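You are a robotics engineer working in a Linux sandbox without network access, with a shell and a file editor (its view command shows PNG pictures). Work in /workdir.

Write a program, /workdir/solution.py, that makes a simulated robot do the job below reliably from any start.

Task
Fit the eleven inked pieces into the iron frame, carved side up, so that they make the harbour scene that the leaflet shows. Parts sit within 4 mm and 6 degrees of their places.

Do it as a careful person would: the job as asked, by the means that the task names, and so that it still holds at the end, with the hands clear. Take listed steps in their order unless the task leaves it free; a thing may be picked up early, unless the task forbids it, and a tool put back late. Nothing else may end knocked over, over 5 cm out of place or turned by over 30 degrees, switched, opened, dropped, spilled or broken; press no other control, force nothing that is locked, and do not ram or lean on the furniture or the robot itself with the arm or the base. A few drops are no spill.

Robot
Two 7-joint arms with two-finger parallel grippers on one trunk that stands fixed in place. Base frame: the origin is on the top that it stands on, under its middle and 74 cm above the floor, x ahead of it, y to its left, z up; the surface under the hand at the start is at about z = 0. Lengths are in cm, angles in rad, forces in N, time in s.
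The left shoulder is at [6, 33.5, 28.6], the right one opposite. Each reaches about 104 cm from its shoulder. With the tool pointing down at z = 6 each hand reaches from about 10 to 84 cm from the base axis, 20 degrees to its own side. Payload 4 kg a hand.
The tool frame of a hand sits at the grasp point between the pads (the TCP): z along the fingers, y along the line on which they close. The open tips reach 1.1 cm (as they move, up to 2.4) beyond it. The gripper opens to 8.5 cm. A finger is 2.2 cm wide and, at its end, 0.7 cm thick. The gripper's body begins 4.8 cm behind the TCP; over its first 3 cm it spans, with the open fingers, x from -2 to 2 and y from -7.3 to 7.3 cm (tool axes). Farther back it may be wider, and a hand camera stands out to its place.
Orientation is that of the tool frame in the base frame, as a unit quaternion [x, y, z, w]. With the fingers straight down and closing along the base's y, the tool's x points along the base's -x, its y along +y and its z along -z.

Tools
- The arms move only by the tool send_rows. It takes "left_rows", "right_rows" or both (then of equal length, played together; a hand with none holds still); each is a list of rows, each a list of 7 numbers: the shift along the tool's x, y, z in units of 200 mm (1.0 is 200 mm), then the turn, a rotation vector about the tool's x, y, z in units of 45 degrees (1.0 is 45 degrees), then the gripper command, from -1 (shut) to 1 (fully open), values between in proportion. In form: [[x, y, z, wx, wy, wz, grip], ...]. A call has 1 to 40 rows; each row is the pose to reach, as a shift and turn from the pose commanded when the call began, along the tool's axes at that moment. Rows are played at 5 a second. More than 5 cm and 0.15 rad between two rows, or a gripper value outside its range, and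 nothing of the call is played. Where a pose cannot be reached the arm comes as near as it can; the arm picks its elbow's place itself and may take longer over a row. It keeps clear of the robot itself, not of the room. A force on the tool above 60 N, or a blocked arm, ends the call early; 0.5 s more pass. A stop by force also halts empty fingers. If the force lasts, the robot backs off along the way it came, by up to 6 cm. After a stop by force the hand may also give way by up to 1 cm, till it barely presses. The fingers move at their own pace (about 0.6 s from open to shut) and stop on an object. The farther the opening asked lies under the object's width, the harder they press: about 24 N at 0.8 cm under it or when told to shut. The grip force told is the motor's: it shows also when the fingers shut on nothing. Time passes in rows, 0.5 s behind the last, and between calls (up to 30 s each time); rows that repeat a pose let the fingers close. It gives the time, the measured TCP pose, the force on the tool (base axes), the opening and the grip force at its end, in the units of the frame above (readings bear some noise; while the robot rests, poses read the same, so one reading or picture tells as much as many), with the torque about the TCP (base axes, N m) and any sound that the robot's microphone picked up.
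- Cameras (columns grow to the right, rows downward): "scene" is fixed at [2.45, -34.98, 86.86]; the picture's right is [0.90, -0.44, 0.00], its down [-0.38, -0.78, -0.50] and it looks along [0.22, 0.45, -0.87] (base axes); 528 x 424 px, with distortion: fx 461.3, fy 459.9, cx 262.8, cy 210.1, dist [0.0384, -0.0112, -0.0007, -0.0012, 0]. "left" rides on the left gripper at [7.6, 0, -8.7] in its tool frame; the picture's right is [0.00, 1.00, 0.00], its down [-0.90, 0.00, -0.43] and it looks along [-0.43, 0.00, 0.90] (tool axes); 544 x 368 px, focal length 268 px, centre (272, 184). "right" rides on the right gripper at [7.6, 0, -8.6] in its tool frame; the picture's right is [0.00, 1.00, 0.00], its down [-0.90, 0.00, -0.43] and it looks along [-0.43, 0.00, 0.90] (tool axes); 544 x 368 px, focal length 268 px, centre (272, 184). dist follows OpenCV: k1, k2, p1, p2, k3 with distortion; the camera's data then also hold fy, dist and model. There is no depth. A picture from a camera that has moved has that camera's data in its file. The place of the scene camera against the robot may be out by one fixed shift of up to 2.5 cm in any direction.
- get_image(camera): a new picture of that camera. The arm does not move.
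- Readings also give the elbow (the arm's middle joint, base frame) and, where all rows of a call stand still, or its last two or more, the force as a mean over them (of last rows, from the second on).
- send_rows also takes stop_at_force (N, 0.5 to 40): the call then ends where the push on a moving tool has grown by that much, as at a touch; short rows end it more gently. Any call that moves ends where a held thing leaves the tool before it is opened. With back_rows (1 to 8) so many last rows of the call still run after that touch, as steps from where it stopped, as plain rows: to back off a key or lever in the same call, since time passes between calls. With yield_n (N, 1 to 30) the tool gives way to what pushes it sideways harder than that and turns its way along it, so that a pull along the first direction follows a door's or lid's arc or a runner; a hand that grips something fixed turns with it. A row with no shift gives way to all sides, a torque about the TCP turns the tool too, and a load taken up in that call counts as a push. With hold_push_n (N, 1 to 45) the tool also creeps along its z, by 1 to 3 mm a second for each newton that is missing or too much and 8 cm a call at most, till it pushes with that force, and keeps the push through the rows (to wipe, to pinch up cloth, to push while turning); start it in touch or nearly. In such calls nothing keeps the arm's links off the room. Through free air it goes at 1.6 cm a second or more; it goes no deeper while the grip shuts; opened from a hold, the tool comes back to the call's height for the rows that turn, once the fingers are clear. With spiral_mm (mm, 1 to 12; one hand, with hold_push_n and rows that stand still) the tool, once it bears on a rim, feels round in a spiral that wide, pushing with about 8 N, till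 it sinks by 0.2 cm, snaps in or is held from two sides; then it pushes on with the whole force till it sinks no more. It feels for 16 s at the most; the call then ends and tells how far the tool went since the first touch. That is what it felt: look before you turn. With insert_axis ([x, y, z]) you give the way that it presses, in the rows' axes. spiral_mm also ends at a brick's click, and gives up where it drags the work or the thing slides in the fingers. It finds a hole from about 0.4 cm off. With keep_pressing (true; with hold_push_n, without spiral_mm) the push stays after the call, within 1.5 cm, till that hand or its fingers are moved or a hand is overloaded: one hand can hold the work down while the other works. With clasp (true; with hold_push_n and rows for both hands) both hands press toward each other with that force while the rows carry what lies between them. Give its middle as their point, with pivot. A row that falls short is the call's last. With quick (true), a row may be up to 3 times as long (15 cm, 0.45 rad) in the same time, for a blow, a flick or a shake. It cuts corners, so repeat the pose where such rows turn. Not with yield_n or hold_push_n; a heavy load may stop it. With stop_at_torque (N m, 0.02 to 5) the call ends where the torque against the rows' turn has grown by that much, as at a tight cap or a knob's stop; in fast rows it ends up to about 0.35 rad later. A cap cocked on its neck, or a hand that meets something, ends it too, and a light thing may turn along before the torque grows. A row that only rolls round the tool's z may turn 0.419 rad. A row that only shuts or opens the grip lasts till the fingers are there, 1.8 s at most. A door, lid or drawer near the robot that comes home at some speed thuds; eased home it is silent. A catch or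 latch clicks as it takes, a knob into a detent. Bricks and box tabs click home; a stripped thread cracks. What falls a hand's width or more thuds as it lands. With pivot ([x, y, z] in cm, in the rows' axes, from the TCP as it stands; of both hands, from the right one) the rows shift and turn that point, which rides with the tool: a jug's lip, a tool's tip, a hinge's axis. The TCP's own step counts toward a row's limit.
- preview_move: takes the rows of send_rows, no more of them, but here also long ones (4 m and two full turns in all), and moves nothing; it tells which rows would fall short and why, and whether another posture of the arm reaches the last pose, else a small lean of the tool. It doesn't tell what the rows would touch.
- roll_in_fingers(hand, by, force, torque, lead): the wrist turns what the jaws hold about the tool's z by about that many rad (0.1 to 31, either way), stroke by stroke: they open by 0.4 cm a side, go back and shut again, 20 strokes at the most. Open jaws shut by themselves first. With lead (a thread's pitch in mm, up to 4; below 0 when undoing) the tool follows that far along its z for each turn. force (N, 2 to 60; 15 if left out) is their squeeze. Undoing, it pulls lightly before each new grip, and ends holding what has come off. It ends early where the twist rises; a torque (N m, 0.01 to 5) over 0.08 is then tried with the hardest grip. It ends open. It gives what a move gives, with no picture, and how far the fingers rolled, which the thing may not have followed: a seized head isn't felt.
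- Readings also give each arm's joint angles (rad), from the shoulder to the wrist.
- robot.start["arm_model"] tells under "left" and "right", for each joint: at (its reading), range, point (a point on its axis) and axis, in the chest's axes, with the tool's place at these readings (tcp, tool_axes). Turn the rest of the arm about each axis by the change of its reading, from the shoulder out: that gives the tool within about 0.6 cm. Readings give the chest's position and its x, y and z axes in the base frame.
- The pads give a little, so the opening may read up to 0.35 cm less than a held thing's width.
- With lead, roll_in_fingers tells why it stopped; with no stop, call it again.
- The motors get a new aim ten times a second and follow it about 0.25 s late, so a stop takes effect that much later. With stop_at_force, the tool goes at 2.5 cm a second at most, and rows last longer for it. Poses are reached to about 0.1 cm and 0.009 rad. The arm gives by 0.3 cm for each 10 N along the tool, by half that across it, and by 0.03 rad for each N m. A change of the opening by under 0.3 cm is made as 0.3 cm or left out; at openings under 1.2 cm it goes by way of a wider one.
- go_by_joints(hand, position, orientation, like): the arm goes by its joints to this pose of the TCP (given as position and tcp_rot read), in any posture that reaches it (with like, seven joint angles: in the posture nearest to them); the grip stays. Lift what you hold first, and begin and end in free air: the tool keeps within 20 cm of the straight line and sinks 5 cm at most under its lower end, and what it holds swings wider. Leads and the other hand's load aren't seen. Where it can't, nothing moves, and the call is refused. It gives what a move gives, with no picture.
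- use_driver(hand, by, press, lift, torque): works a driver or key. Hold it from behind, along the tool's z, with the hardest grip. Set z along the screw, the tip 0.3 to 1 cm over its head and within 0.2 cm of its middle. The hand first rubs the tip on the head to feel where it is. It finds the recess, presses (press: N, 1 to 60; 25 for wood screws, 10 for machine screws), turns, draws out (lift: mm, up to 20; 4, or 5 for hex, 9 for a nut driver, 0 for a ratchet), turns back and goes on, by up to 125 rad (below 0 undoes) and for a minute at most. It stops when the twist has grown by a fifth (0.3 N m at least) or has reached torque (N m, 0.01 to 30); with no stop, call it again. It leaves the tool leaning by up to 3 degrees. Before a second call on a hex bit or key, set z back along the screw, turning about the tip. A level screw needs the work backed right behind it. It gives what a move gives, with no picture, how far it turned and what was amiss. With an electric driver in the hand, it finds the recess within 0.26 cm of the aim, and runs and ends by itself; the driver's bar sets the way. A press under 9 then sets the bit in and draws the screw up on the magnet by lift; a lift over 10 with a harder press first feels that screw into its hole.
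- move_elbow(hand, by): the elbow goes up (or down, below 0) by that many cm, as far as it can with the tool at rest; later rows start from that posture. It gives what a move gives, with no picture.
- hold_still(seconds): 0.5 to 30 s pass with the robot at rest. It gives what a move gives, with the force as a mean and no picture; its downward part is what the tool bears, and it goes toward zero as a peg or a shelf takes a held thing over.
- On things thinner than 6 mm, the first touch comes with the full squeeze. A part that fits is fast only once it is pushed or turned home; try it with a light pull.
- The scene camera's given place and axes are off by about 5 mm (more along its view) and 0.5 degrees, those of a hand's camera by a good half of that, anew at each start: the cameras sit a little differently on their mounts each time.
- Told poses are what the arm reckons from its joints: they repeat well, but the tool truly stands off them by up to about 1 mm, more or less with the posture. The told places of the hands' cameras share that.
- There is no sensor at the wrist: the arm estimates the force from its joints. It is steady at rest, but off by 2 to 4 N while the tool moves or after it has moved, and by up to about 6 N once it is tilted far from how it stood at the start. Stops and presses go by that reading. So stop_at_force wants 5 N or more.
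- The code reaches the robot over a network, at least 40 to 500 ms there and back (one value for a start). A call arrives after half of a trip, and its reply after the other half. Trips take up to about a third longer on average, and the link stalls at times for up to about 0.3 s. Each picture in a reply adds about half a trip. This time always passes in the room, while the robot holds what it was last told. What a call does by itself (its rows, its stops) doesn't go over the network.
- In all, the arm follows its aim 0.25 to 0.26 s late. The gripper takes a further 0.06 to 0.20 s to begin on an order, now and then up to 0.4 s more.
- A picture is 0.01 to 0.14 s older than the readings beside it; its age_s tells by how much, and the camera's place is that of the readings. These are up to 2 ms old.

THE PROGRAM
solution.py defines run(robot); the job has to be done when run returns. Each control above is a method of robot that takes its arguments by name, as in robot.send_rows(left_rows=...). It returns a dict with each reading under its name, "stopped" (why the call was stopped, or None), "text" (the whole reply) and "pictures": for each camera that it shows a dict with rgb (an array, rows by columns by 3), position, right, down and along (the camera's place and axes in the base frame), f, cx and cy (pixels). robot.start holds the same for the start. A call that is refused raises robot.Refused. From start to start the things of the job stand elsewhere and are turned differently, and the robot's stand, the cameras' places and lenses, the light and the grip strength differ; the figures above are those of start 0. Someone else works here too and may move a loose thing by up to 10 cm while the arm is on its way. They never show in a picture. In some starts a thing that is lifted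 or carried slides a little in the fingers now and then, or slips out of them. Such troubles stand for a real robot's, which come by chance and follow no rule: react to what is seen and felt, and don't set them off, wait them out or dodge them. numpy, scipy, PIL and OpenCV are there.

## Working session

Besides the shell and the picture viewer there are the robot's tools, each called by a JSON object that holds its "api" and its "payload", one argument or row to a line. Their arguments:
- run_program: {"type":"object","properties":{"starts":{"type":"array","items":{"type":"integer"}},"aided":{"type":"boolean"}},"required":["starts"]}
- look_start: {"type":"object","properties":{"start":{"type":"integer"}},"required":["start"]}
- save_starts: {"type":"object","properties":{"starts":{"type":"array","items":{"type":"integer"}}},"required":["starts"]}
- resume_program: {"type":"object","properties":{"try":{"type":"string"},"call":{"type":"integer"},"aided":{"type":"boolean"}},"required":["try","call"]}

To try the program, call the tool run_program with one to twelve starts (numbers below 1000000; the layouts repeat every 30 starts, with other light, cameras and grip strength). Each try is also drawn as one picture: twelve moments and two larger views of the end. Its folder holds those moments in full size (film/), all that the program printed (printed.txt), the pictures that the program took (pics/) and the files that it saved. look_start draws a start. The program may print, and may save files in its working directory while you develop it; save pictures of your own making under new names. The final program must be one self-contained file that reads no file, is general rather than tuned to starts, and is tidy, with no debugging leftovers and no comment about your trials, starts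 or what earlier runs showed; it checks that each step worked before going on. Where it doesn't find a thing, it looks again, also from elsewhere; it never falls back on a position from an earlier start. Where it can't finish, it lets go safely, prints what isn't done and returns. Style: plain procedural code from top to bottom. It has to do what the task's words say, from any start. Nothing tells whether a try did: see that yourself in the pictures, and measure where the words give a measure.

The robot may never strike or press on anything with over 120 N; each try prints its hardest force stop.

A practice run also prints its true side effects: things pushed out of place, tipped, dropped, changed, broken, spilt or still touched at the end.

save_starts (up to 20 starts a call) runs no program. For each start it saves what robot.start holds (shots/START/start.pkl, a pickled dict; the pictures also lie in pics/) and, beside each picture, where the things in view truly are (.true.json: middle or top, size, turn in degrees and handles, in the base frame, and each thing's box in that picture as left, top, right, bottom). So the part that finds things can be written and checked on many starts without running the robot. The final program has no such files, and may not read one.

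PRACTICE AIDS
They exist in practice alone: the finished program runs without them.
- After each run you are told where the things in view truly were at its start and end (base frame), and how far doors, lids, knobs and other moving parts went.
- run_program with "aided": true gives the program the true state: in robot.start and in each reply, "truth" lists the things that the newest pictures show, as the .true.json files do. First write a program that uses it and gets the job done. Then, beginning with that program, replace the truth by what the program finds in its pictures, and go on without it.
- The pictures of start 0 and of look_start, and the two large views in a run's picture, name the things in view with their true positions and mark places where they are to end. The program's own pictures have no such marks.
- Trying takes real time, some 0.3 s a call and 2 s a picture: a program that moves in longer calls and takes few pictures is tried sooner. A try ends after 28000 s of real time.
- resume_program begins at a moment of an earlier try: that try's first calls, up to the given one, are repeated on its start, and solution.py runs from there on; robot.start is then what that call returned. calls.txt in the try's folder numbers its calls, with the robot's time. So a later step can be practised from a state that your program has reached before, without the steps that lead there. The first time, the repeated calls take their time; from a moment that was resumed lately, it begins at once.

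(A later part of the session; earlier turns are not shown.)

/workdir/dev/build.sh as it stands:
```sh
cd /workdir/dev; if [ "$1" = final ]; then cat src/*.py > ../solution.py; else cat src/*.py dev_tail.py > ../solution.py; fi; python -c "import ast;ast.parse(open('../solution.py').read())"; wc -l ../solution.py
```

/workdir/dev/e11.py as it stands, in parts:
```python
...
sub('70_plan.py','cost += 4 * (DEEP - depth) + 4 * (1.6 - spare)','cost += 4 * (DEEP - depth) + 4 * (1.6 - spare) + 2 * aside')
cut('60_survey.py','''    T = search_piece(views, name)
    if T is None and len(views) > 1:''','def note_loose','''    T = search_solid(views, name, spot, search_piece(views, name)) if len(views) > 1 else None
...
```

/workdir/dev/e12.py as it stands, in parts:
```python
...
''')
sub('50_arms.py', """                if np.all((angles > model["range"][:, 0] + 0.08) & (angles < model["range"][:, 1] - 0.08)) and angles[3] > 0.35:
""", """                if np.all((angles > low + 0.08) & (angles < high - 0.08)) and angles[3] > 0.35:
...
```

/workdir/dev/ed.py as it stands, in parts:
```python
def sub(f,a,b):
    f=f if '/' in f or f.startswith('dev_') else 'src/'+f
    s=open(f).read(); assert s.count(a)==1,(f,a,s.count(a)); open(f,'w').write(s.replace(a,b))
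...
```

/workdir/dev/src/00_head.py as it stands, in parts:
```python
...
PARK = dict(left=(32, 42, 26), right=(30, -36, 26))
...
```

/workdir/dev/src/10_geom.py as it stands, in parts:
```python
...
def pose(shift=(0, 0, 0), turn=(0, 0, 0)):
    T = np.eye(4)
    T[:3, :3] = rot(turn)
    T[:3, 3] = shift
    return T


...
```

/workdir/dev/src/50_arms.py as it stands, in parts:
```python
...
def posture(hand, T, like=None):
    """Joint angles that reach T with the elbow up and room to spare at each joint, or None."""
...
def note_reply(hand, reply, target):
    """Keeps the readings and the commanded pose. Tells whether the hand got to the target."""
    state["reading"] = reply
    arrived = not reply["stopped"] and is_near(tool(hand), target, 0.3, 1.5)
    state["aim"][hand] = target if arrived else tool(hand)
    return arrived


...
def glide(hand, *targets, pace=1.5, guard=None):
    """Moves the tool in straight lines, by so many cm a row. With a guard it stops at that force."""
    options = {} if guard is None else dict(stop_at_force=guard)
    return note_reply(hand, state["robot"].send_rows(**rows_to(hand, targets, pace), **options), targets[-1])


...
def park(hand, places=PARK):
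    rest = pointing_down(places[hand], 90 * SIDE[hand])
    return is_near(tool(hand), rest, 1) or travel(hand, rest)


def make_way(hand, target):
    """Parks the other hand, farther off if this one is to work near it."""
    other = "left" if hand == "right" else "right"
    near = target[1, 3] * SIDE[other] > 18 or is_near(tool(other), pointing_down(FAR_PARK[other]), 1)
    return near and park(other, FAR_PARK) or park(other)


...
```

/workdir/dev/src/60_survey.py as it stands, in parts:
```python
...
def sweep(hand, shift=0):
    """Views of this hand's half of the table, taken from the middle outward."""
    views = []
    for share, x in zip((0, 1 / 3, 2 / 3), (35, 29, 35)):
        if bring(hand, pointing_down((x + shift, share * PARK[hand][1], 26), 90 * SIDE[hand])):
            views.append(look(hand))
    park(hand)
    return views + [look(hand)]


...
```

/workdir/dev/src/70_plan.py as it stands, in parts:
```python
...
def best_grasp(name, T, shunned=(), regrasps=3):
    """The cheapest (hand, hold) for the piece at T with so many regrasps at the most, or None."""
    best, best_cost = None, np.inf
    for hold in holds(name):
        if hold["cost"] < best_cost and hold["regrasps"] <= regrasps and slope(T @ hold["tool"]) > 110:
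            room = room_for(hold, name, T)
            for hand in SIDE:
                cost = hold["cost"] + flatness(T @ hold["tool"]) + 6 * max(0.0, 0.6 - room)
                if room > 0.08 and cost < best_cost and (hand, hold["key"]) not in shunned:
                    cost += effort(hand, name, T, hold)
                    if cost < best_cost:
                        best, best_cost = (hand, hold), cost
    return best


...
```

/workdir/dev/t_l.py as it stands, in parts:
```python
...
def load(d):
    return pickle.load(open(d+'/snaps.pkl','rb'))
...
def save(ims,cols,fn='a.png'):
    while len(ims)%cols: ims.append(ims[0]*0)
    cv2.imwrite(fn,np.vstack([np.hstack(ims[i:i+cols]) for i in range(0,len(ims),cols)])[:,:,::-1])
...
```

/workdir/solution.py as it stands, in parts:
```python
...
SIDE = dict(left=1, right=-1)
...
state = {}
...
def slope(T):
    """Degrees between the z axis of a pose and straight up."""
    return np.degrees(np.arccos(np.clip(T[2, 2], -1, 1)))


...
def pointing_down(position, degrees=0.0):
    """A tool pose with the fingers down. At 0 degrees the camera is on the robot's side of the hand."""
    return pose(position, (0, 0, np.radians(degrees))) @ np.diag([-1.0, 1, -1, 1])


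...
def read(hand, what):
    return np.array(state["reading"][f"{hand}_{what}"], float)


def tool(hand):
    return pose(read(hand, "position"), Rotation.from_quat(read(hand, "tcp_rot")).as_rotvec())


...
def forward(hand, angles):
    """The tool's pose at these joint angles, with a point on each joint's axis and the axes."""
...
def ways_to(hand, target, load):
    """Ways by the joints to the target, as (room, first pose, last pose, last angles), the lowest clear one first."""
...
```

View /workdir/dev/a.png

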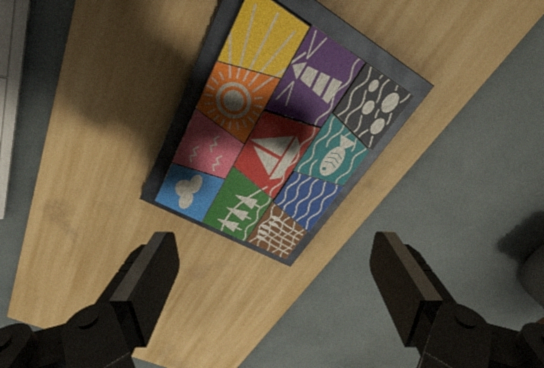

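View /workdir/runs/016_start42/film.png

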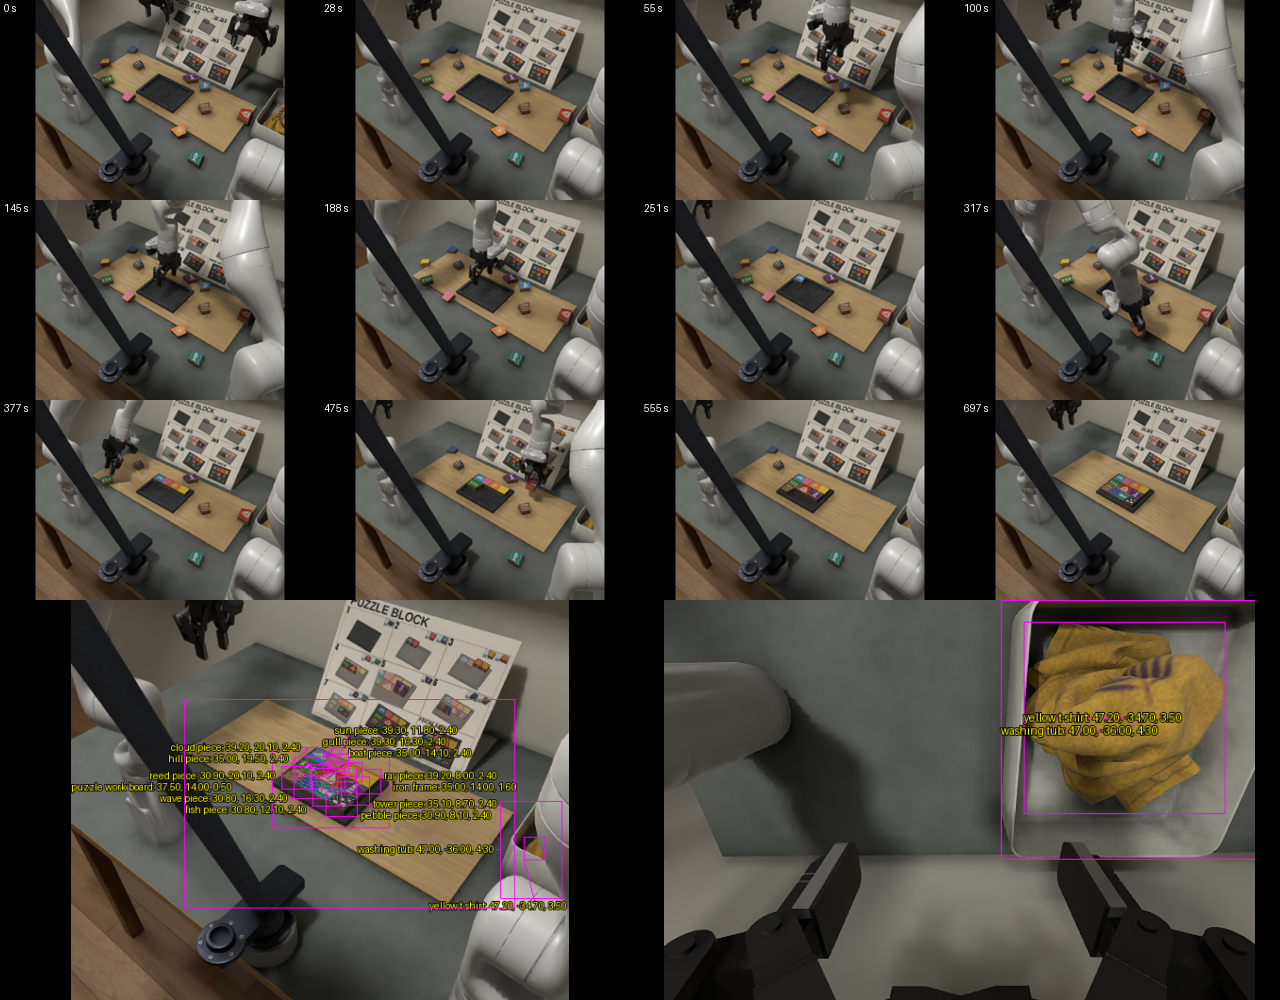

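{"api": "save_starts", "payload": {
  "starts": [42]
}}

```text
shots/42: start.pkl, pics/000_scene.true.json, pics/000_right.true.json, pics/000_left.true.json
```

```bash
cd /workdir; ls runs/016_start42 runs/016_start42/film; head -8 runs/016_start42/calls.txt; python - <<'E'
import pickle,glob, numpy as np
np.set_printoptions(precision=2, suppress=True, linewidth=200)
for s in (42,12,0,1,31,3):
    try: st=pickle.load(open(f'shots/{s}/start.pkl','rb'))
    except Exception as e: print(s,e); continue
    print(s, np.array(st['pictures']['scene']['position']), st['left_position'], st['left_joint angles'], st['left_elbow'], '|', st['right_position'], st['right_joint angles'], st['right_elbow'])
E
grep -l "blocked" runs/*/log.txt; grep -h "blocked" runs/*/log.txt | cut -c1-150
```

```text
runs/016_start42:
calls.txt
film
film.png
log.txt
pics
printed.txt
snaps.pkl
solution.py

runs/016_start42/film:
00_0s.png
01_28s.png
02_55s.png
03_100s.png
04_145s.png
05_188s.png
06_251s.png
07_317s.png
08_377s.png
09_475s.png
10_555s.png
11_697s.png
1 3.0 s go_by_joints
2 5.2 s go_by_joints
3 6.7 s go_by_joints
4 8.2 s go_by_joints
5 15.4 s go_by_joints
6 15.7 s get_image
7 19.8 s go_by_joints
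8 20.1 s get_image
42 [-26.93 -33.75  74.01] [46.87, 27.53, 26.73] [2.388, -0.867, 1.44, 1.677, 0.857, 1.602, 2.159] [29.91, 53.9, 56.29] | [44.33, -12.05, 28.66] [0.068, 0.396, -0.627, 1.511, 0.236, 1.311, 2.424] [21.9, -32.61, 67.6]
12 [-17.34 -34.37  80.77] [39.64, 23.41, 34.21] [-0.36, 0.145, -0.733, 1.628, 0.101, 1.403, 2.756] [11.09, 35.7, 70.31] | [43.13, -15.89, 28.94] [-0.091, 0.34, -0.712, 1.593, 0.229, 1.292, 2.485] [19.59, -34.9, 68.39]
0 [  2.45 -34.98  86.86] [42.05, 18.64, 32.43] [-0.051, 0.234, -0.541, 1.573, 0.122, 1.368, 2.639] [15.42, 34.12, 69.6] | [42.92, -16.49, 28.92] [-0.159, 0.349, -0.792, 1.606, 0.257, 1.293, 2.466] [19.7, -35.88, 68.3]
1 [-33.82 -34.3   67.74] [46.88, 27.54, 27.04] [-0.571, 0.478, -1.054, 1.618, 0.431, 1.3, 2.588] [21.39, 43.9, 66.2] | [45.63, -5.89, 22.45] [0.37, 0.504, -0.354, 1.499, 0.183, 1.171, 2.386] [25.01, -26.31, 65.52]
31 [-23.69 -27.38  82.07] [44.77, 30.78, 22.48] [-0.595, 0.415, -0.895, 1.791, 0.361, 1.107, 2.721] [19.22, 42.89, 67.31] | [45.0, -9.34, 22.48] [0.23, 0.468, -0.464, 1.581, 0.223, 1.145, 2.398] [24.29, -29.3, 66.31]
3 [-38.82 182.89 127.12] [45.52, 29.76, 29.1] [-0.785, 0.658, -1.497, 1.618, 0.661, 1.489, 2.384] [23.0, 51.69, 62.3] | [44.33, -12.24, 32.3] [0.031, 0.382, -0.688, 1.422, 0.243, 1.422, 2.423] [21.3, -33.2, 67.8]
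runs/009_start25/log.txt
runs/016_start42/log.txt
2148.8    STOP call 634 send_rows stopped in row 7 (left hand): the arm was blocked (hand on the other arm); the commanded pose is now the measured on
   3.0    STOP call 2 go_by_joints stopped (left hand): the arm was blocked (forearm on something outside); the commanded pose is now the measured one
   5.2    STOP call 3 go_by_joints stopped (left hand): the arm was blocked; the commanded pose is now the measured one
   6.7    STOP call 4 go_by_joints stopped (left hand): the arm was blocked; the commanded pose is now the measured one
```

```bash
cd /workdir/dev; cat > t_s42.py <<'E'
import sys,pickle,numpy as np
src=open('../solution.py').read().split('# ======== development')[0]
exec(src)
np.set_printoptions(precision=2, suppress=True, linewidth=200)
def init(s):
    start=pickle.load(open(f'../shots/{s}/start.pkl','rb'))
    state.update(reading=start, room={}, frame={}, pieces={}, seated=[], grip=dict.fromkeys(SIDE, 1.0), mount={hand: np.zeros(6) for hand in SIDE},
      model={hand: {key: np.array(start["arm_model"][hand][key], float) for key in ("at", "range", "point", "axis", "tcp", "tool_axes")} for hand in SIDE})
    state['aim']={h:tool(h) for h in SIDE}
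    return start
if __name__=='__main__':
    init(42)
    for room,first,last,q in ways_to('left',pointing_down((35,0,26),90),None):
        print(room,first[:3,3],last[:3,3],q)
        for a in np.linspace(read('left','joint angles'),q,12):
            T,p,ax=forward('left',a); print(a,'elbow',p[3],'wrist',p[5],'tcp',T[:3,3],'%.0f'%slope(T))
        break
E
python t_s42.py; python - <<'E'
from PIL import Image
a=Image.open('/workdir/shots/42/pics/000_scene.png'); b=Image.open('/workdir/shots/42/pics/000_left.png'); c=Image.open('/workdir/shots/3/pics/000_scene.png')
m=Image.new('RGB',(a.width+b.width+c.width,max(a.height,b.height,c.height))); m.paste(a,(0,0)); m.paste(b,(a.width,0)); m.paste(c,(a.width+b.width,0)); m.save('/workdir/dev/a.png')
E
```

```text
16.519406053618336 [46.87 27.53 26.73] [35.  0. 26.] [ 0.85  0.35 -0.    1.58 -0.    1.21  0.72]
[ 2.39 -0.87  1.44  1.68  0.86  1.6   2.16] elbow [29.83 53.89 56.29] wrist [46.89 27.51 57.73] tcp [46.85 27.51 26.78] 180
[ 2.25 -0.76  1.31  1.67  0.78  1.57  2.03] elbow [24.58 54.53 59.61] wrist [42.71 29.11 63.37] tcp [45.96 27.27 32.65] 173
[ 2.11 -0.65  1.18  1.66  0.7   1.53  1.9 ] elbow [19.49 53.87 62.55] wrist [38.13 29.12 67.9 ] tcp [44.4  26.27 37.72] 167
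[ 1.97 -0.53  1.05  1.65  0.62  1.49  1.77] elbow [14.87 52.01 65.07] wrist [33.71 27.58 71.18] tcp [42.46 24.4  41.67] 162
[ 1.83 -0.42  0.92  1.64  0.55  1.46  1.64] elbow [11.02 49.09 67.15] wrist [29.93 24.69 73.18] tcp [40.47 21.69 44.23] 159
[ 1.69 -0.31  0.79  1.63  0.47  1.42  1.51] elbow [ 8.16 45.35 68.75] wrist [27.16 20.82 73.87] tcp [38.71 18.35 45.26] 158
[ 1.55 -0.2   0.65  1.62  0.39  1.39  1.38] elbow [ 6.47 41.07 69.88] wrist [25.64 16.39 73.32] tcp [37.36 14.65 44.72] 157
[ 1.41 -0.09  0.52  1.61  0.31  1.35  1.25] elbow [ 6.03 36.56 70.51] wrist [25.45 11.85 71.62] tcp [36.48 10.92 42.72] 159
[1.27 0.02 0.39 1.61 0.23 1.32 1.12] elbow [ 6.87 32.15 70.64] wrist [26.52  7.65 68.95] tcp [35.98  7.47 39.48] 162
[1.13 0.13 0.26 1.6  0.16 1.28 0.98] elbow [ 8.92 28.14 70.27] wrist [28.65  4.12 65.46] tcp [35.69  4.49 35.33] 167
[0.99 0.24 0.13 1.59 0.08 1.25 0.85] elbow [12.04 24.83 69.41] wrist [31.58  1.53 61.39] tcp [35.42  2.02 30.68] 173
[ 0.85  0.35 -0.    1.58 -0.    1.21  0.72] elbow [16.02 22.48 68.06] wrist [35.01  0.01 56.95] tcp [35. -0. 26.] 180
```

View /workdir/dev/a.png

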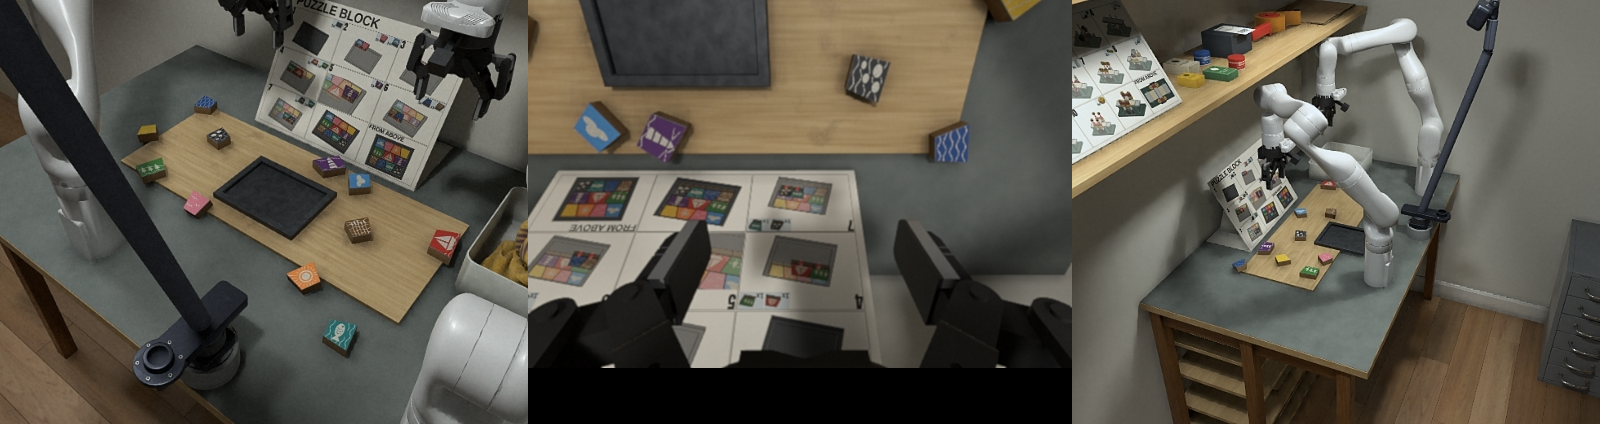

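```bash
cd /workdir/dev; python - <<'E'
import pickle,glob,json, numpy as np
np.set_printoptions(precision=1, suppress=True, linewidth=200)
for s in sorted(int(p.split('/')[-1]) for p in glob.glob('../shots/*')):
    st=pickle.load(open(f'../shots/{s}/start.pkl','rb')); p=st['pictures']['scene']
    b=None
    for f in glob.glob(f'../shots/{s}/pics/*.true.json'):
        d=json.load(open(f)); d=d if isinstance(d,list) else d['things']
        b=next((t['centre'] for t in d if 'board' in t['name']),b)
    print(s, np.array(p['position']), '%.2f'%p['along'][2], b and b[:2], np.array(st['left_position']), np.array(st['left_joint angles'][:3]), np.array(st['right_position']), np.array(st['right_joint angles'][:3]))
E
```

```text
0 [  2.5 -35.   86.9] -0.87 [37.5, 9.0] [42.  18.6 32.4] [-0.1  0.2 -0.5] [ 42.9 -16.5  28.9] [-0.2  0.3 -0.8]
1 [-33.8 -34.3  67.7] -0.63 [32.5, 14.0] [46.9 27.5 27. ] [-0.6  0.5 -1.1] [45.6 -5.9 22.4] [ 0.4  0.5 -0.4]
2 [ -5.5  -2.6 100.4] -0.93 [37.5, -1.0] [37.5  3.3 27.8] [ 0.4  0.4 -0.5] [ 43.3 -43.   25.4] [0.7 0.5 1.4]
3 [-38.8 182.9 127.1] -0.52 [37.7, 13.9] [45.5 29.8 29.1] [-0.8  0.7 -1.5] [ 44.3 -12.2  32.3] [ 0.   0.4 -0.7]
4 [-19.1 133.4  99. ] -0.53 [37.5, -1.0] [53.6  9.  27.9] [ 0.2  0.6 -0.5] [ 47.  -38.9  25.1] [0.7 0.6 1.4]
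5 [ -4.1 -36.1  90.1] -0.85 [32.1, 8.8] [41.5 19.8 33.1] [-0.5  0.9 -1.9] [ 43.4 -15.3  30.6] [-0.1  0.3 -0.8]
6 [  5.6 -18.4 108.2] -0.98 [37.5, -1.0] [37.6 -0.4 26.2] [ 0.7  0.4 -0.1] [ 49.5 -47.7  26.5] [0.2 0.5 0.8]
7 [ 6.3 76.5 60. ] -0.56 [32.3, 5.5] [44.6 11.3 28.1] [ 0.1  0.4 -0.6] [ 48.6 -24.3  27.1] [-0.5  0.6 -1.2]
8 [-17.5 -43.1  75.2] -0.70 [37.5, 9.0] [49.4 22.7 29.1] [-0.5  0.6 -1.2] [ 44.1 -13.   30.2] [ 0.   0.4 -0.6]
9 [ 5.5 72.5 64. ] -0.57 [38.1, -0.2] [37.4  3.8 33.9] [ 0.7  0.3 -0.1] [ 35.9 -28.7  35.5] [ 2.  -0.6  1.2]
10 [13.2 83.6 66.6] -0.65 [37.5, 9.0] [49.1 23.3 32.5] [-0.5  0.6 -1.2] [ 34.8 -14.3  35. ] [ 0.1  0.1 -0.5]
11 [-11.  -29.2  86.2] -0.83 [37.5, 9.0] [50.7 19.6 27.3] [-0.2  0.5 -0.9] [ 43.5 -14.8  31. ] [-0.1  0.4 -0.7]
12 [-17.3 -34.4  80.8] -0.77 [37.5, 14.0] [39.6 23.4 34.2] [-0.4  0.1 -0.7] [ 43.1 -15.9  28.9] [-0.1  0.3 -0.7]
13 [-15.4 -25.4 107.5] -0.93 [27.5, -1.0] [37.6 -0.9 22.4] [0.9 0.4 0.1] [ 42.8 -49.3  27. ] [0.1 0.3 0.7]
14 [ -2.7 -44.4  85.8] -0.83 [37.5, 4.0] [44.3 12.1 27.2] [ 0.1  0.4 -0.5] [ 48.1 -31.6  25. ] [-0.7  0.6 -1.2]
15 [  2.8 -47.8  86.7] -0.85 [37.5, 4.0] [36.9  7.  35.5] [ 0.6  0.2 -0.2] [ 46.2 -28.6  26.2] [-0.7  0.7 -1.5]
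16 [-20.9 -31.3  84.1] -0.82 [37.5, 9.0] [50.5 20.1 26.1] [-0.3  0.6 -0.9] [ 50.  -21.3  28.1] [-0.3  0.5 -1. ]
17 [16.1 73.  75.5] -0.72 [37.5, 9.0] [42.8 16.9 26.5] [-0.   0.3 -0.6] [ 42.6 -17.3  31.9] [-0.2  0.3 -0.8]
18 [-16.5 114.  130.5] -0.71 [37.5, 4.0] [36.5  8.6 34.5] [ 0.4  0.2 -0.3] [ 46.  -29.1  24.7] [-0.7  0.8 -1.5]
19 [-45.9  83.6  96.8] -0.62 [32.5, 9.0] [50.3 20.4 22.5] [-0.2  0.6 -0.8] [ 48.  -25.6  26.2] [-0.5  0.5 -0.9]
20 [ -3.3  -8.  103.8] -0.98 [32.5, 9.0] [41.1 20.6 31.8] [-0.6  0.5 -1.4] [ 42.  -18.6  31.7] [-0.3  0.3 -0.8]
21 [-23.1 -36.1  80. ] -0.75 [32.5, 9.0] [48.1 25.3 22.6] [-0.5  0.7 -1.2] [ 48.1 -25.3  28.2] [-0.6  0.6 -1.2]
22 [  0.3 -45.   81.8] -0.81 [37.5, 9.0] [44.4 12.  30.2] [ 0.1  0.4 -0.6] [ 49.3 -22.9  30. ] [-0.4  0.6 -1.1]
23 [-15.9 -30.3  88.7] -0.83 [32.5, 9.0] [41.  20.9 28.2] [-0.6  0.4 -1.3] [ 49.6 -22.3  28.7] [-0.4  0.5 -1. ]
24 [-21.4 -35.5  85.5] -0.79 [32.5, 9.0] [40.6 21.4 31.9] [-0.7  0.5 -1.5] [ 53.7 -24.5  24.6] [-0.4  0.6 -0.9]
25 [-11.2  -6.5 105.7] -0.94 [32.5, -1.0] [54.1 -4.8 33.5] [ 0.6  0.8 -0.3] [ 46.9 -47.5  31.3] [0.3 0.4 0.9]
26 [ 9.2 82.7 60.6] -0.55 [37.5, 9.0] [49.3 22.9 25.3] [-0.2  0.4 -0.6] [ 47.6 -26.1  32.4] [-0.6  0.6 -1.3]
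27 [ -5.9 105.5  80.8] -0.54 [37.5, 4.0] [44.9 10.1 30.4] [ 0.2  0.4 -0.4] [ 46.  -28.9  27. ] [-0.7  0.7 -1.5]
28 [ 10.5 -13.6 107.7] -0.98 [37.5, -6.0] [54.1 -4.4 29. ] [ 0.6  0.8 -0.2] [ 38.1 -49.7  34.4] [0.  0.1 0.6]
29 [-19.7 135.5 100.8] -0.55 [37.5, -1.0] [37.6  1.4 35.4] [0.8 0.3 0.1] [ 53.4 -48.1  24.7] [0.2 0.6 0.8]
30 [14.5 81.4 67. ] -0.66 [37.5, 9.0] [43.2 15.5 32. ] [ 0.1  0.3 -0.5] [ 43.6 -14.5  27.8] [-0.   0.4 -0.7]
31 [-23.7 -27.4  82.1] -0.81 [32.5, 14.0] [44.8 30.8 22.5] [-0.6  0.4 -0.9] [45.  -9.3 22.5] [ 0.2  0.5 -0.5]
42 [-26.9 -33.8  74. ] -0.69 [37.5, 14.0] [46.9 27.5 26.7] [ 2.4 -0.9  1.4] [ 44.3 -12.1  28.7] [ 0.1  0.4 -0.6]
```

```bash
cd /workdir/dev; cat > t_shelf.py <<'E'
import pickle, sys, numpy as np, cv2
from PIL import Image
def proj(p,P):
    R=np.array([p['right'],p['down'],p['along']]); L=(np.array(P,float)-p['position'])@R.T
    K=np.array([[p['f'],0,p['cx']],[0,p.get('fy',p['f']),p['cy']],[0,0,1]])
    return cv2.projectPoints(L,np.zeros(3),np.zeros(3),K,np.array(p.get('dist',[0]*5),float))[0][:,0]
ims=[]
for s,bx in ((3,37.7),(18,37.5),(19,32.5),(29,37.5)):
    p=pickle.load(open(f'../shots/{s}/start.pkl','rb'))['pictures']['scene']
    im=cv2.resize(p['rgb'],None,fx=1.5,fy=1.5)
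    for a in sys.argv[1:]:
        dx,z=map(float,a.split(','))
        pts=proj(p,[(bx+dx,y,z) for y in np.arange(-50,90,4)])*1.5
        for q in pts:
            if np.abs(q).max()<5000: cv2.circle(im,(int(q[0]),int(q[1])),1,(255,0,255),-1)
    ims.append(im)
h=max(i.shape[0] for i in ims); w=max(i.shape[1] for i in ims)
ims=[np.pad(i,((0,h-i.shape[0]),(0,w-i.shape[1]),(0,0))) for i in ims]
Image.fromarray(np.vstack([np.hstack(ims[:2]),np.hstack(ims[2:])])).save('a.png')
E
python t_shelf.py 10,70
```

```text
(no output)
```

View /workdir/dev/a.png

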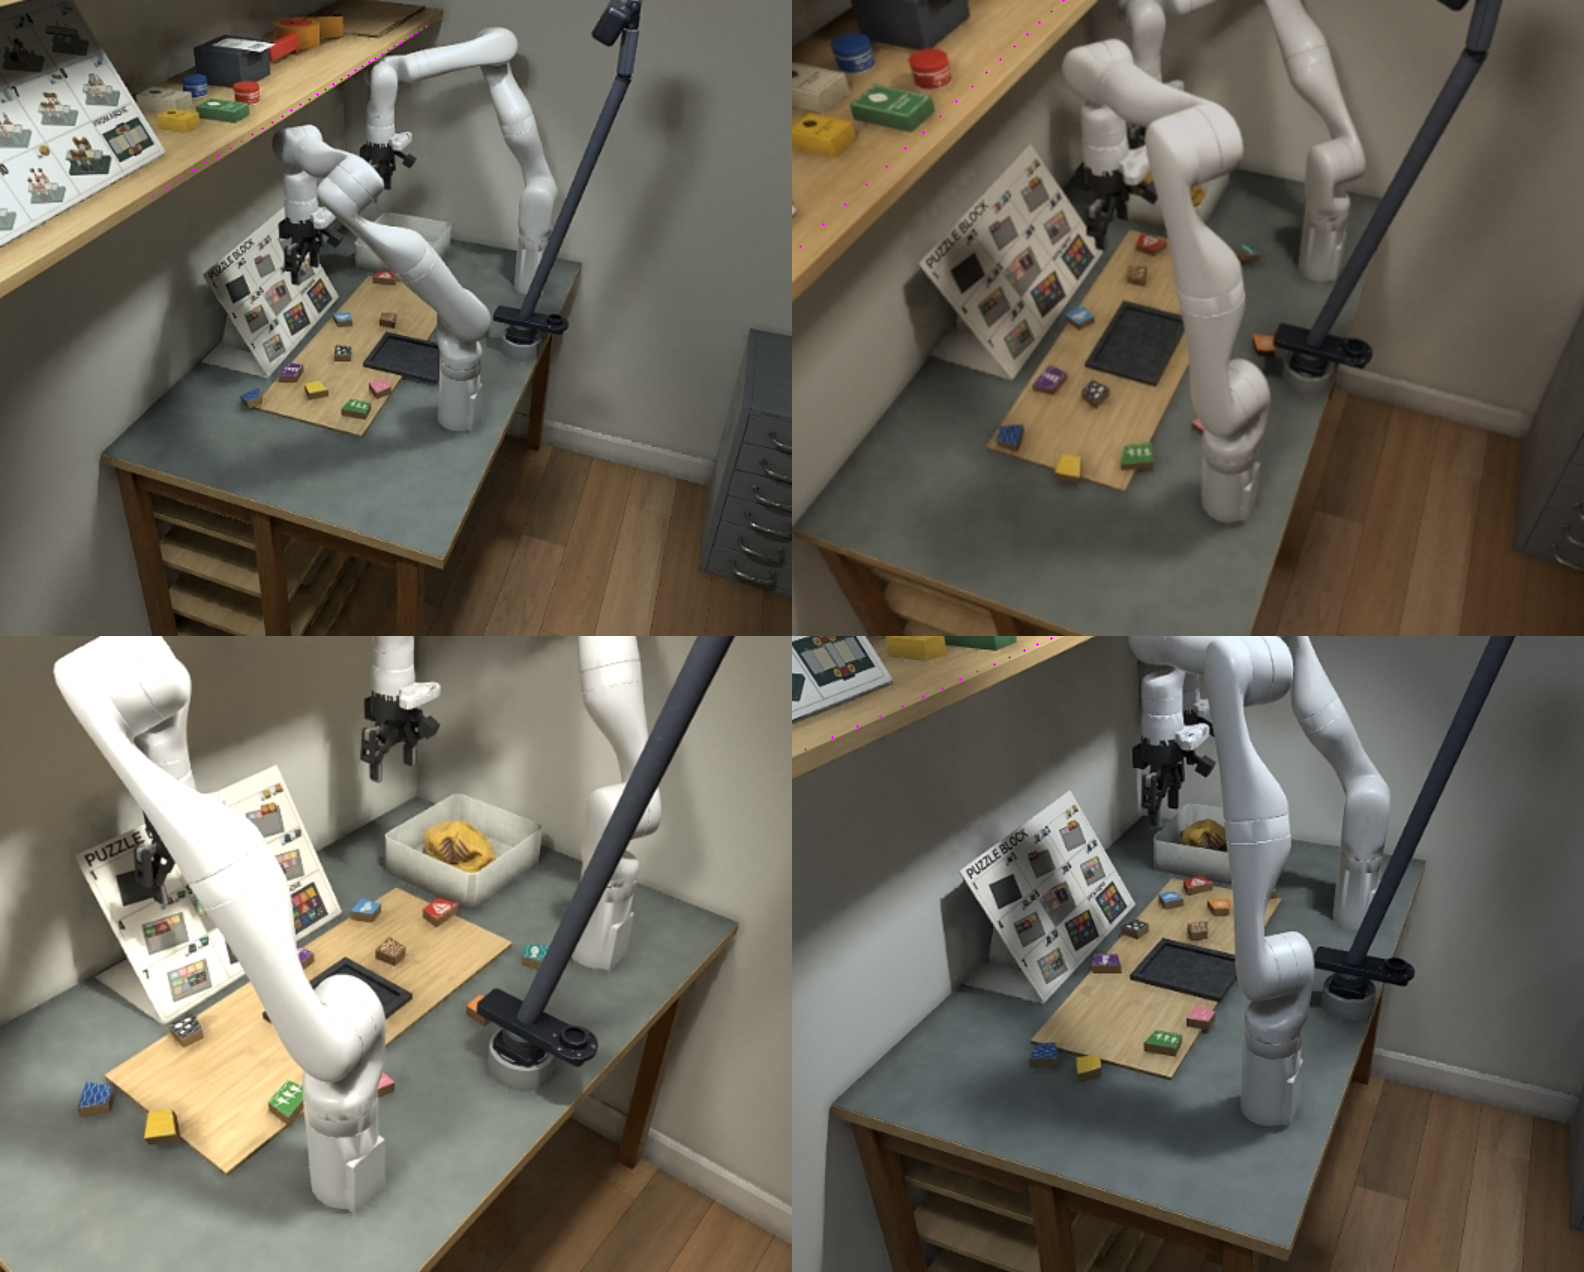

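```bash
cd /workdir/dev; cat > t_shelf2.py <<'E'
import pickle, numpy as np, cv2
A=[];B=[]
for s,bx,px in ((3,37.7,[(0,297),(250,142)]),(18,37.5,[(0,290),(313,0)]),(29,37.5,[(0,137),(318,4)])):
    p=pickle.load(open(f'../shots/{s}/start.pkl','rb'))['pictures']['scene']
    g=cv2.GaussianBlur(p['rgb'].astype(np.float32),(0,0),0.7); g=g[...,0]-g[...,2]
    K=np.array([[p['f'],0,p['cx']],[0,p.get('fy',p['f']),p['cy']],[0,0,1]]); R=np.array([p['right'],p['down'],p['along']])
    a,b=np.array(px)/1.5; ang=[]
    for t in np.linspace(0.1,0.9,9):
        u,v=a+(b-a)*t; u=int(u); lo=max(int(v)-6,0); col=g[lo:int(v)+7,u]; v=lo+np.argmin(np.diff(col))+1
        n=cv2.undistortPoints(np.array([[[u+.5,v]]],float),K,np.array(p.get('dist',[0]*5),float))[0,0]; d=np.r_[n,1]@R; ang.append(np.arctan2(d[2],d[0]))
    print(s,np.degrees(ang).round(1)); t=np.median(ang); n=np.array([-np.sin(t),np.cos(t)])
    A.append(n); B.append(n@[p['position'][0]-bx,p['position'][2]])
x=np.linalg.lstsq(np.array(A),np.array(B),rcond=None); print(x[0], np.array(A)@x[0]-B)
E
python t_shelf2.py
```

```text
3 [-34.  -34.  -33.9 -33.9 -34.  -33.9 -33.9 -33.9 -33.9]
18 [-45.6 -45.6 -45.7 -45.7 -45.8 -45.7 -45.8 -45.8 -45.8]
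29 [-26.3 -26.3 -26.3 -26.3 -26.4 -26.4 -26.5 -26.5 -26.6]
[ 4.8429594  70.90352702] [-1.20843253  0.4803332   0.74467384]
```

```bash
cd /workdir/dev; cat > t_s43.py <<'E'
from t_s42 import *
import json,glob
def board(s):
    for f in glob.glob(f'../shots/{s}/pics/*.true.json'):
        d=json.load(open(f)); d=d if isinstance(d,list) else d['things']
        for t in d:
            if 'board' in t['name']: return t['centre']
def gapto(hand,qs,bx,edge=(6.5,69.5)):
    out=[];top=0
    for a in qs:
        T,p,ax=forward(hand,a); pts=np.linspace(p[3],p[5],12)
        out.append(np.hypot(np.maximum(bx+edge[0]-pts[:,0],0),np.maximum(edge[1]-pts[:,2],0)).min()); top=max(top,p[5][2])
    return out[0],min(out),top
if __name__=='__main__':
  for s in sorted(int(p.split('/')[-1]) for p in glob.glob('../shots/*')):
    init(s); bx=board(s)[0]; row=[]
    for hand,T in (('right',pointing_down(PARK['right'],-90)),('left',pointing_down((35,0,26),90)),('left',pointing_down(PARK['left'],90))):
        room,first,last,q=next(ways_to(hand,T,None))
        row.append('%4.1f>%4.1f top %2.0f'%gapto(hand,np.linspace(read(hand,'joint angles'),q,25),bx))
    print(s,bx,' | '.join(row))
E
python t_s43.py
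```

```text
0 37.5  9.4> 9.4 top 60 |  6.5> 6.5 top 63 |  6.5> 6.5 top 63
1 32.5 10.5>10.0 top 57 |  8.6> 8.6 top 58 |  8.6> 8.6 top 58
2 37.5 12.3>12.3 top 57 | 12.6>12.6 top 59 | 12.6>11.4 top 59
3 37.7  6.1> 6.1 top 63 |  9.3> 9.3 top 60 |  9.3> 9.3 top 60
4 37.5 11.9>11.9 top 57 |  8.8> 8.8 top 59 |  8.8> 8.1 top 59
5 32.1  6.3> 6.3 top 62 |  5.4> 5.4 top 64 |  5.4> 5.4 top 64
6 37.5  9.6> 9.6 top 57 | 13.9>13.9 top 57 | 13.9>11.3 top 58
7 32.3  8.7> 8.7 top 58 |  7.8> 7.8 top 59 |  7.8> 7.8 top 59
8 37.5  8.0> 8.0 top 61 |  8.7> 8.7 top 60 |  8.7> 8.7 top 60
9 38.1  9.2> 9.2 top 68 |  8.5> 8.5 top 65 |  8.5> 7.3 top 65
10 37.5  9.9> 9.9 top 66 |  5.8> 5.8 top 63 |  5.8> 5.8 top 63
11 37.5  7.4> 7.4 top 62 |  9.1> 9.1 top 58 |  9.1> 9.1 top 58
12 37.5  9.3> 9.3 top 60 |  6.2> 6.2 top 65 |  6.2> 6.2 top 65
13 27.5  7.0> 7.0 top 58 | 11.5>10.3 top 57 | 11.5> 8.3 top 57
14 37.5 11.8>11.8 top 57 | 10.3>10.3 top 58 | 10.3>10.3 top 58
15 37.5 11.8>11.8 top 57 |  7.7> 7.7 top 66 |  7.7> 6.6 top 66
16 37.5  8.8> 8.8 top 59 | 10.0>10.0 top 57 | 10.0>10.0 top 57
17 37.5  6.8> 6.8 top 63 | 11.5>11.5 top 57 | 11.5>11.5 top 57
18 37.5 13.2>13.2 top 57 |  8.5> 8.5 top 66 |  8.5> 7.7 top 66
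19 32.5  8.6> 8.6 top 57 |  9.6> 9.6 top 57 |  9.6> 9.6 top 57
20 32.5  5.9> 5.9 top 63 |  6.4> 6.4 top 63 |  6.4> 6.4 top 63
21 32.5  8.2> 8.2 top 59 | 11.3>10.5 top 57 | 11.3>11.2 top 57
22 37.5  7.8> 7.8 top 61 |  7.9> 7.9 top 61 |  7.9> 7.9 top 61
23 32.5  7.3> 7.3 top 60 |  9.0> 9.0 top 59 |  9.0> 9.0 top 59
24 32.5  9.4> 8.9 top 57 |  6.4> 6.4 top 63 |  6.4> 6.4 top 63
25 32.5  5.5> 5.5 top 62 |  5.1> 5.1 top 64 |  5.1> 4.2 top 65
26 37.5  6.0> 6.0 top 63 | 10.3>10.3 top 57 | 10.3>10.3 top 57
27 37.5 11.1>11.1 top 58 |  7.7> 7.7 top 61 |  7.7> 7.7 top 61
28 37.5  7.2> 7.2 top 65 |  9.6> 9.4 top 60 |  9.6> 6.4 top 61
29 37.5 10.2>10.2 top 57 |  7.1> 7.1 top 66 |  7.1> 5.4 top 66
30 37.5 10.1>10.1 top 59 |  6.6> 6.6 top 63 |  6.6> 6.6 top 63
31 32.5 10.5>10.4 top 57 | 11.4>10.6 top 57 | 11.4>11.4 top 57
42 37.5  9.2> 9.2 top 60 | 11.8> 5.2 top 74 | 11.8> 7.1 top 69
```

```bash
cd /workdir/dev; cat > e13.py <<'E'
from ed import *
sub('50_arms.py', '''def make_way(hand, target):''', '''def draw_in(hand):
    """Raises the elbow and draws the hand in, if its change of posture would swing the wrist up to the wall shelf."""
    rest = posture(hand, pointing_down(PARK[hand], 90 * SIDE[hand]))
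    heights = [forward(hand, angles)[1][5, 2] for angles in np.linspace(read(hand, "joint angles"), rest, 20)]
    if max(heights) > max(heights[0], heights[-1]) + 2.5:
        note_reply(hand, state["robot"].move_elbow(hand=hand, by=20), state["aim"][hand])
        glide(hand, pose(PARK[hand] - state["aim"][hand][:3, 3]) @ state["aim"][hand])
        park(hand)


def make_way(hand, target):''')
sub('60_survey.py', '''    views = []
    for shift in (0, -4, 4):
        views += sweep("left"''', '''    for hand in SIDE:
        draw_in(hand)
    views = []
    for shift in (0, -4, 4):
        views += sweep("left"''')
E
python e13.py; sh build.sh; cat > t_s44.py <<'E'
from t_s43 import *
for s in sorted(int(p.split('/')[-1]) for p in glob.glob('../shots/*')):
    init(s); row=[]
    for hand in SIDE:
        rest = posture(hand, pointing_down(PARK[hand], 90 * SIDE[hand]))
        h = [forward(hand, angles)[1][5, 2] for angles in np.linspace(read(hand, "joint angles"), rest, 20)]
        row.append('%.1f'%(max(h)-max(h[0],h[-1])))
    print(s,*row,end=' | ')
E
python t_s44.py; python - <<'E'
import pickle,numpy as np,cv2
from PIL import Image
S=pickle.load(open('/workdir/runs/016_start59/snaps.pkl','rb'))
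ims=[S[i]['pic']['rgb'] for i in (12,13)]
ims=[np.clip((i/255.)**0.55*255,0,255).astype(np.uint8) for i in ims]
Image.fromarray(cv2.resize(np.hstack(ims),None,fx=1.4,fy=1.4)).save('/workdir/dev/a.png')
E
```

```text
1614 ../solution.py
0 0.0 0.0 | 1 0.0 0.3 | 2 0.0 0.0 | 3 0.0 0.0 | 4 0.2 0.0 | 5 0.0 0.0 | 6 0.7 0.0 | 7 0.0 0.0 | 8 0.0 0.0 | 9 0.0 1.2 | 10 0.0 0.0 | 11 0.0 0.0 | 12 0.0 0.0 | 13 0.0 0.0 | 14 0.0 0.0 | 15 0.0 0.0 | 16 0.0 0.0 | 17 0.0 0.0 | 18 0.0 0.0 | 19 0.0 0.0 | 20 0.0 0.0 | 21 0.0 0.0 | 22 0.0 0.0 | 23 0.0 0.0 | 24 0.0 0.0 | 25 0.5 0.0 | 26 0.1 0.0 | 27 0.0 0.0 | 28 1.5 0.0 | 29 0.0 0.3 | 30 0.0 0.0 | 31 0.0 0.1 | 42 11.0 0.0 | 
```

View /workdir/dev/a.png

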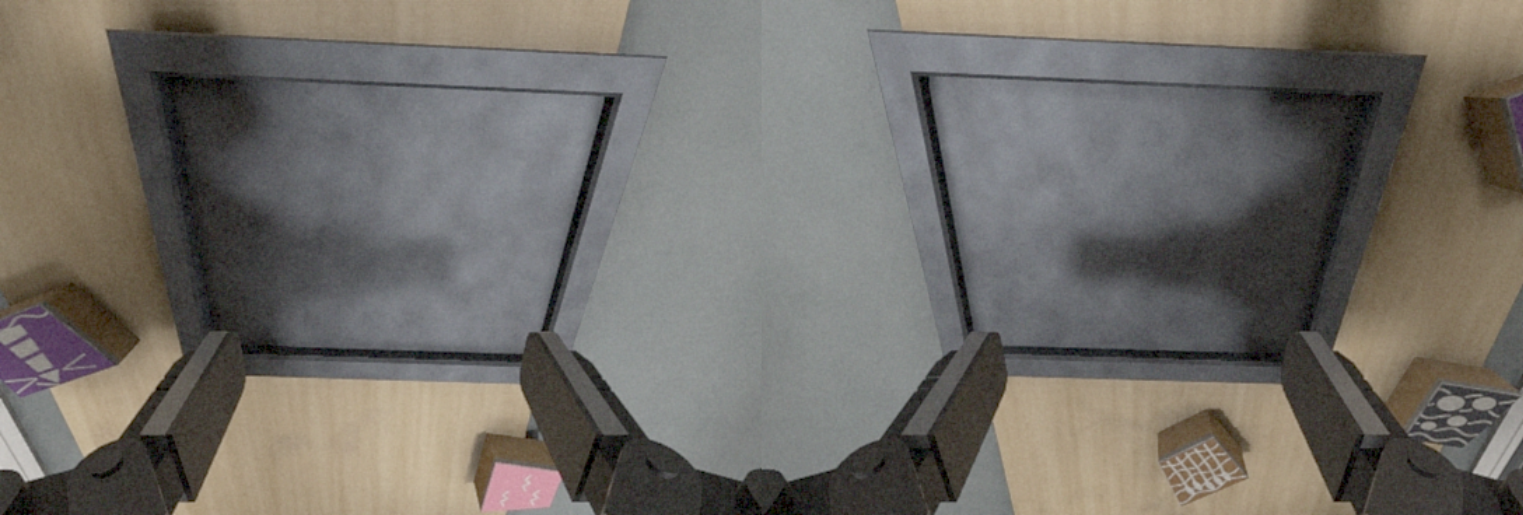

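{"api": "look_start", "payload": {
  "start": 9
}}

```text
t: 0.0
left_position: [37.44, 3.84, 33.89]
left_tcp_rot: [0.0, 1.0, 0.0, 0.0]
left_contact_force: [0.0, 0.0, 0.0]
left_moment: [0.0, 0.0, 0.0]
left_finger_gap: 8.51
left_grip_force: 0.1
left_joint angles: [0.705, 0.283, -0.054, 1.421, 0.016, 1.438, 2.382]
left_elbow: [15.31, 25.78, 69.0]
right_position: [35.87, -28.7, 35.51]
right_tcp_rot: [-0.001, 1.0, 0.0, 0.0]
right_contact_force: [0.0, 0.0, 0.0]
right_moment: [0.0, 0.0, 0.0]
right_finger_gap: 8.51
right_grip_force: 0.1
right_joint angles: [1.972, -0.55, 1.173, 1.754, 0.503, 1.614, 2.307]
right_elbow: [15.21, -52.4, 64.81]
chest position: [-0.0, -0.0, 28.6]
chest axes: [[1.0, 0.0, 0.0], [0.0, 1.0, 0.0], [0.0, 0.0, 1.0]]
pictures: runs/018_start9/pics/000_scene.png, runs/018_start9/pics/000_right.png, runs/018_start9/pics/000_left.png
```

View /workdir/runs/018_start9/pics/000_left.png

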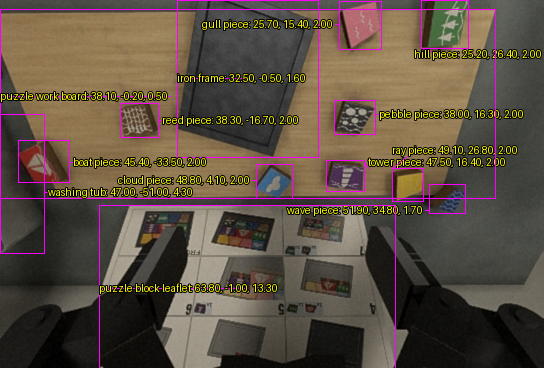

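```bash
cd /workdir/dev; sh build.sh; sed -i 's/max(heights\[0\], heights\[-1\]) + 2.5/0/' ../solution.py; cat >> ../solution.py <<'E'

def survey():
    for hand in SIDE:
        draw_in(hand)
    sweep('left'); sweep('right')
    return False
_nr = note_reply
def note_reply(hand, reply, target):
    r = _nr(hand, reply, target); print(hand, reply['t'], r, reply['stopped'], read(hand, 'position'), read(hand, 'joint angles'), read(hand, 'elbow')) if reply['t'] < 36 else 0
    return r
E
```

```text
1614 ../solution.py
```

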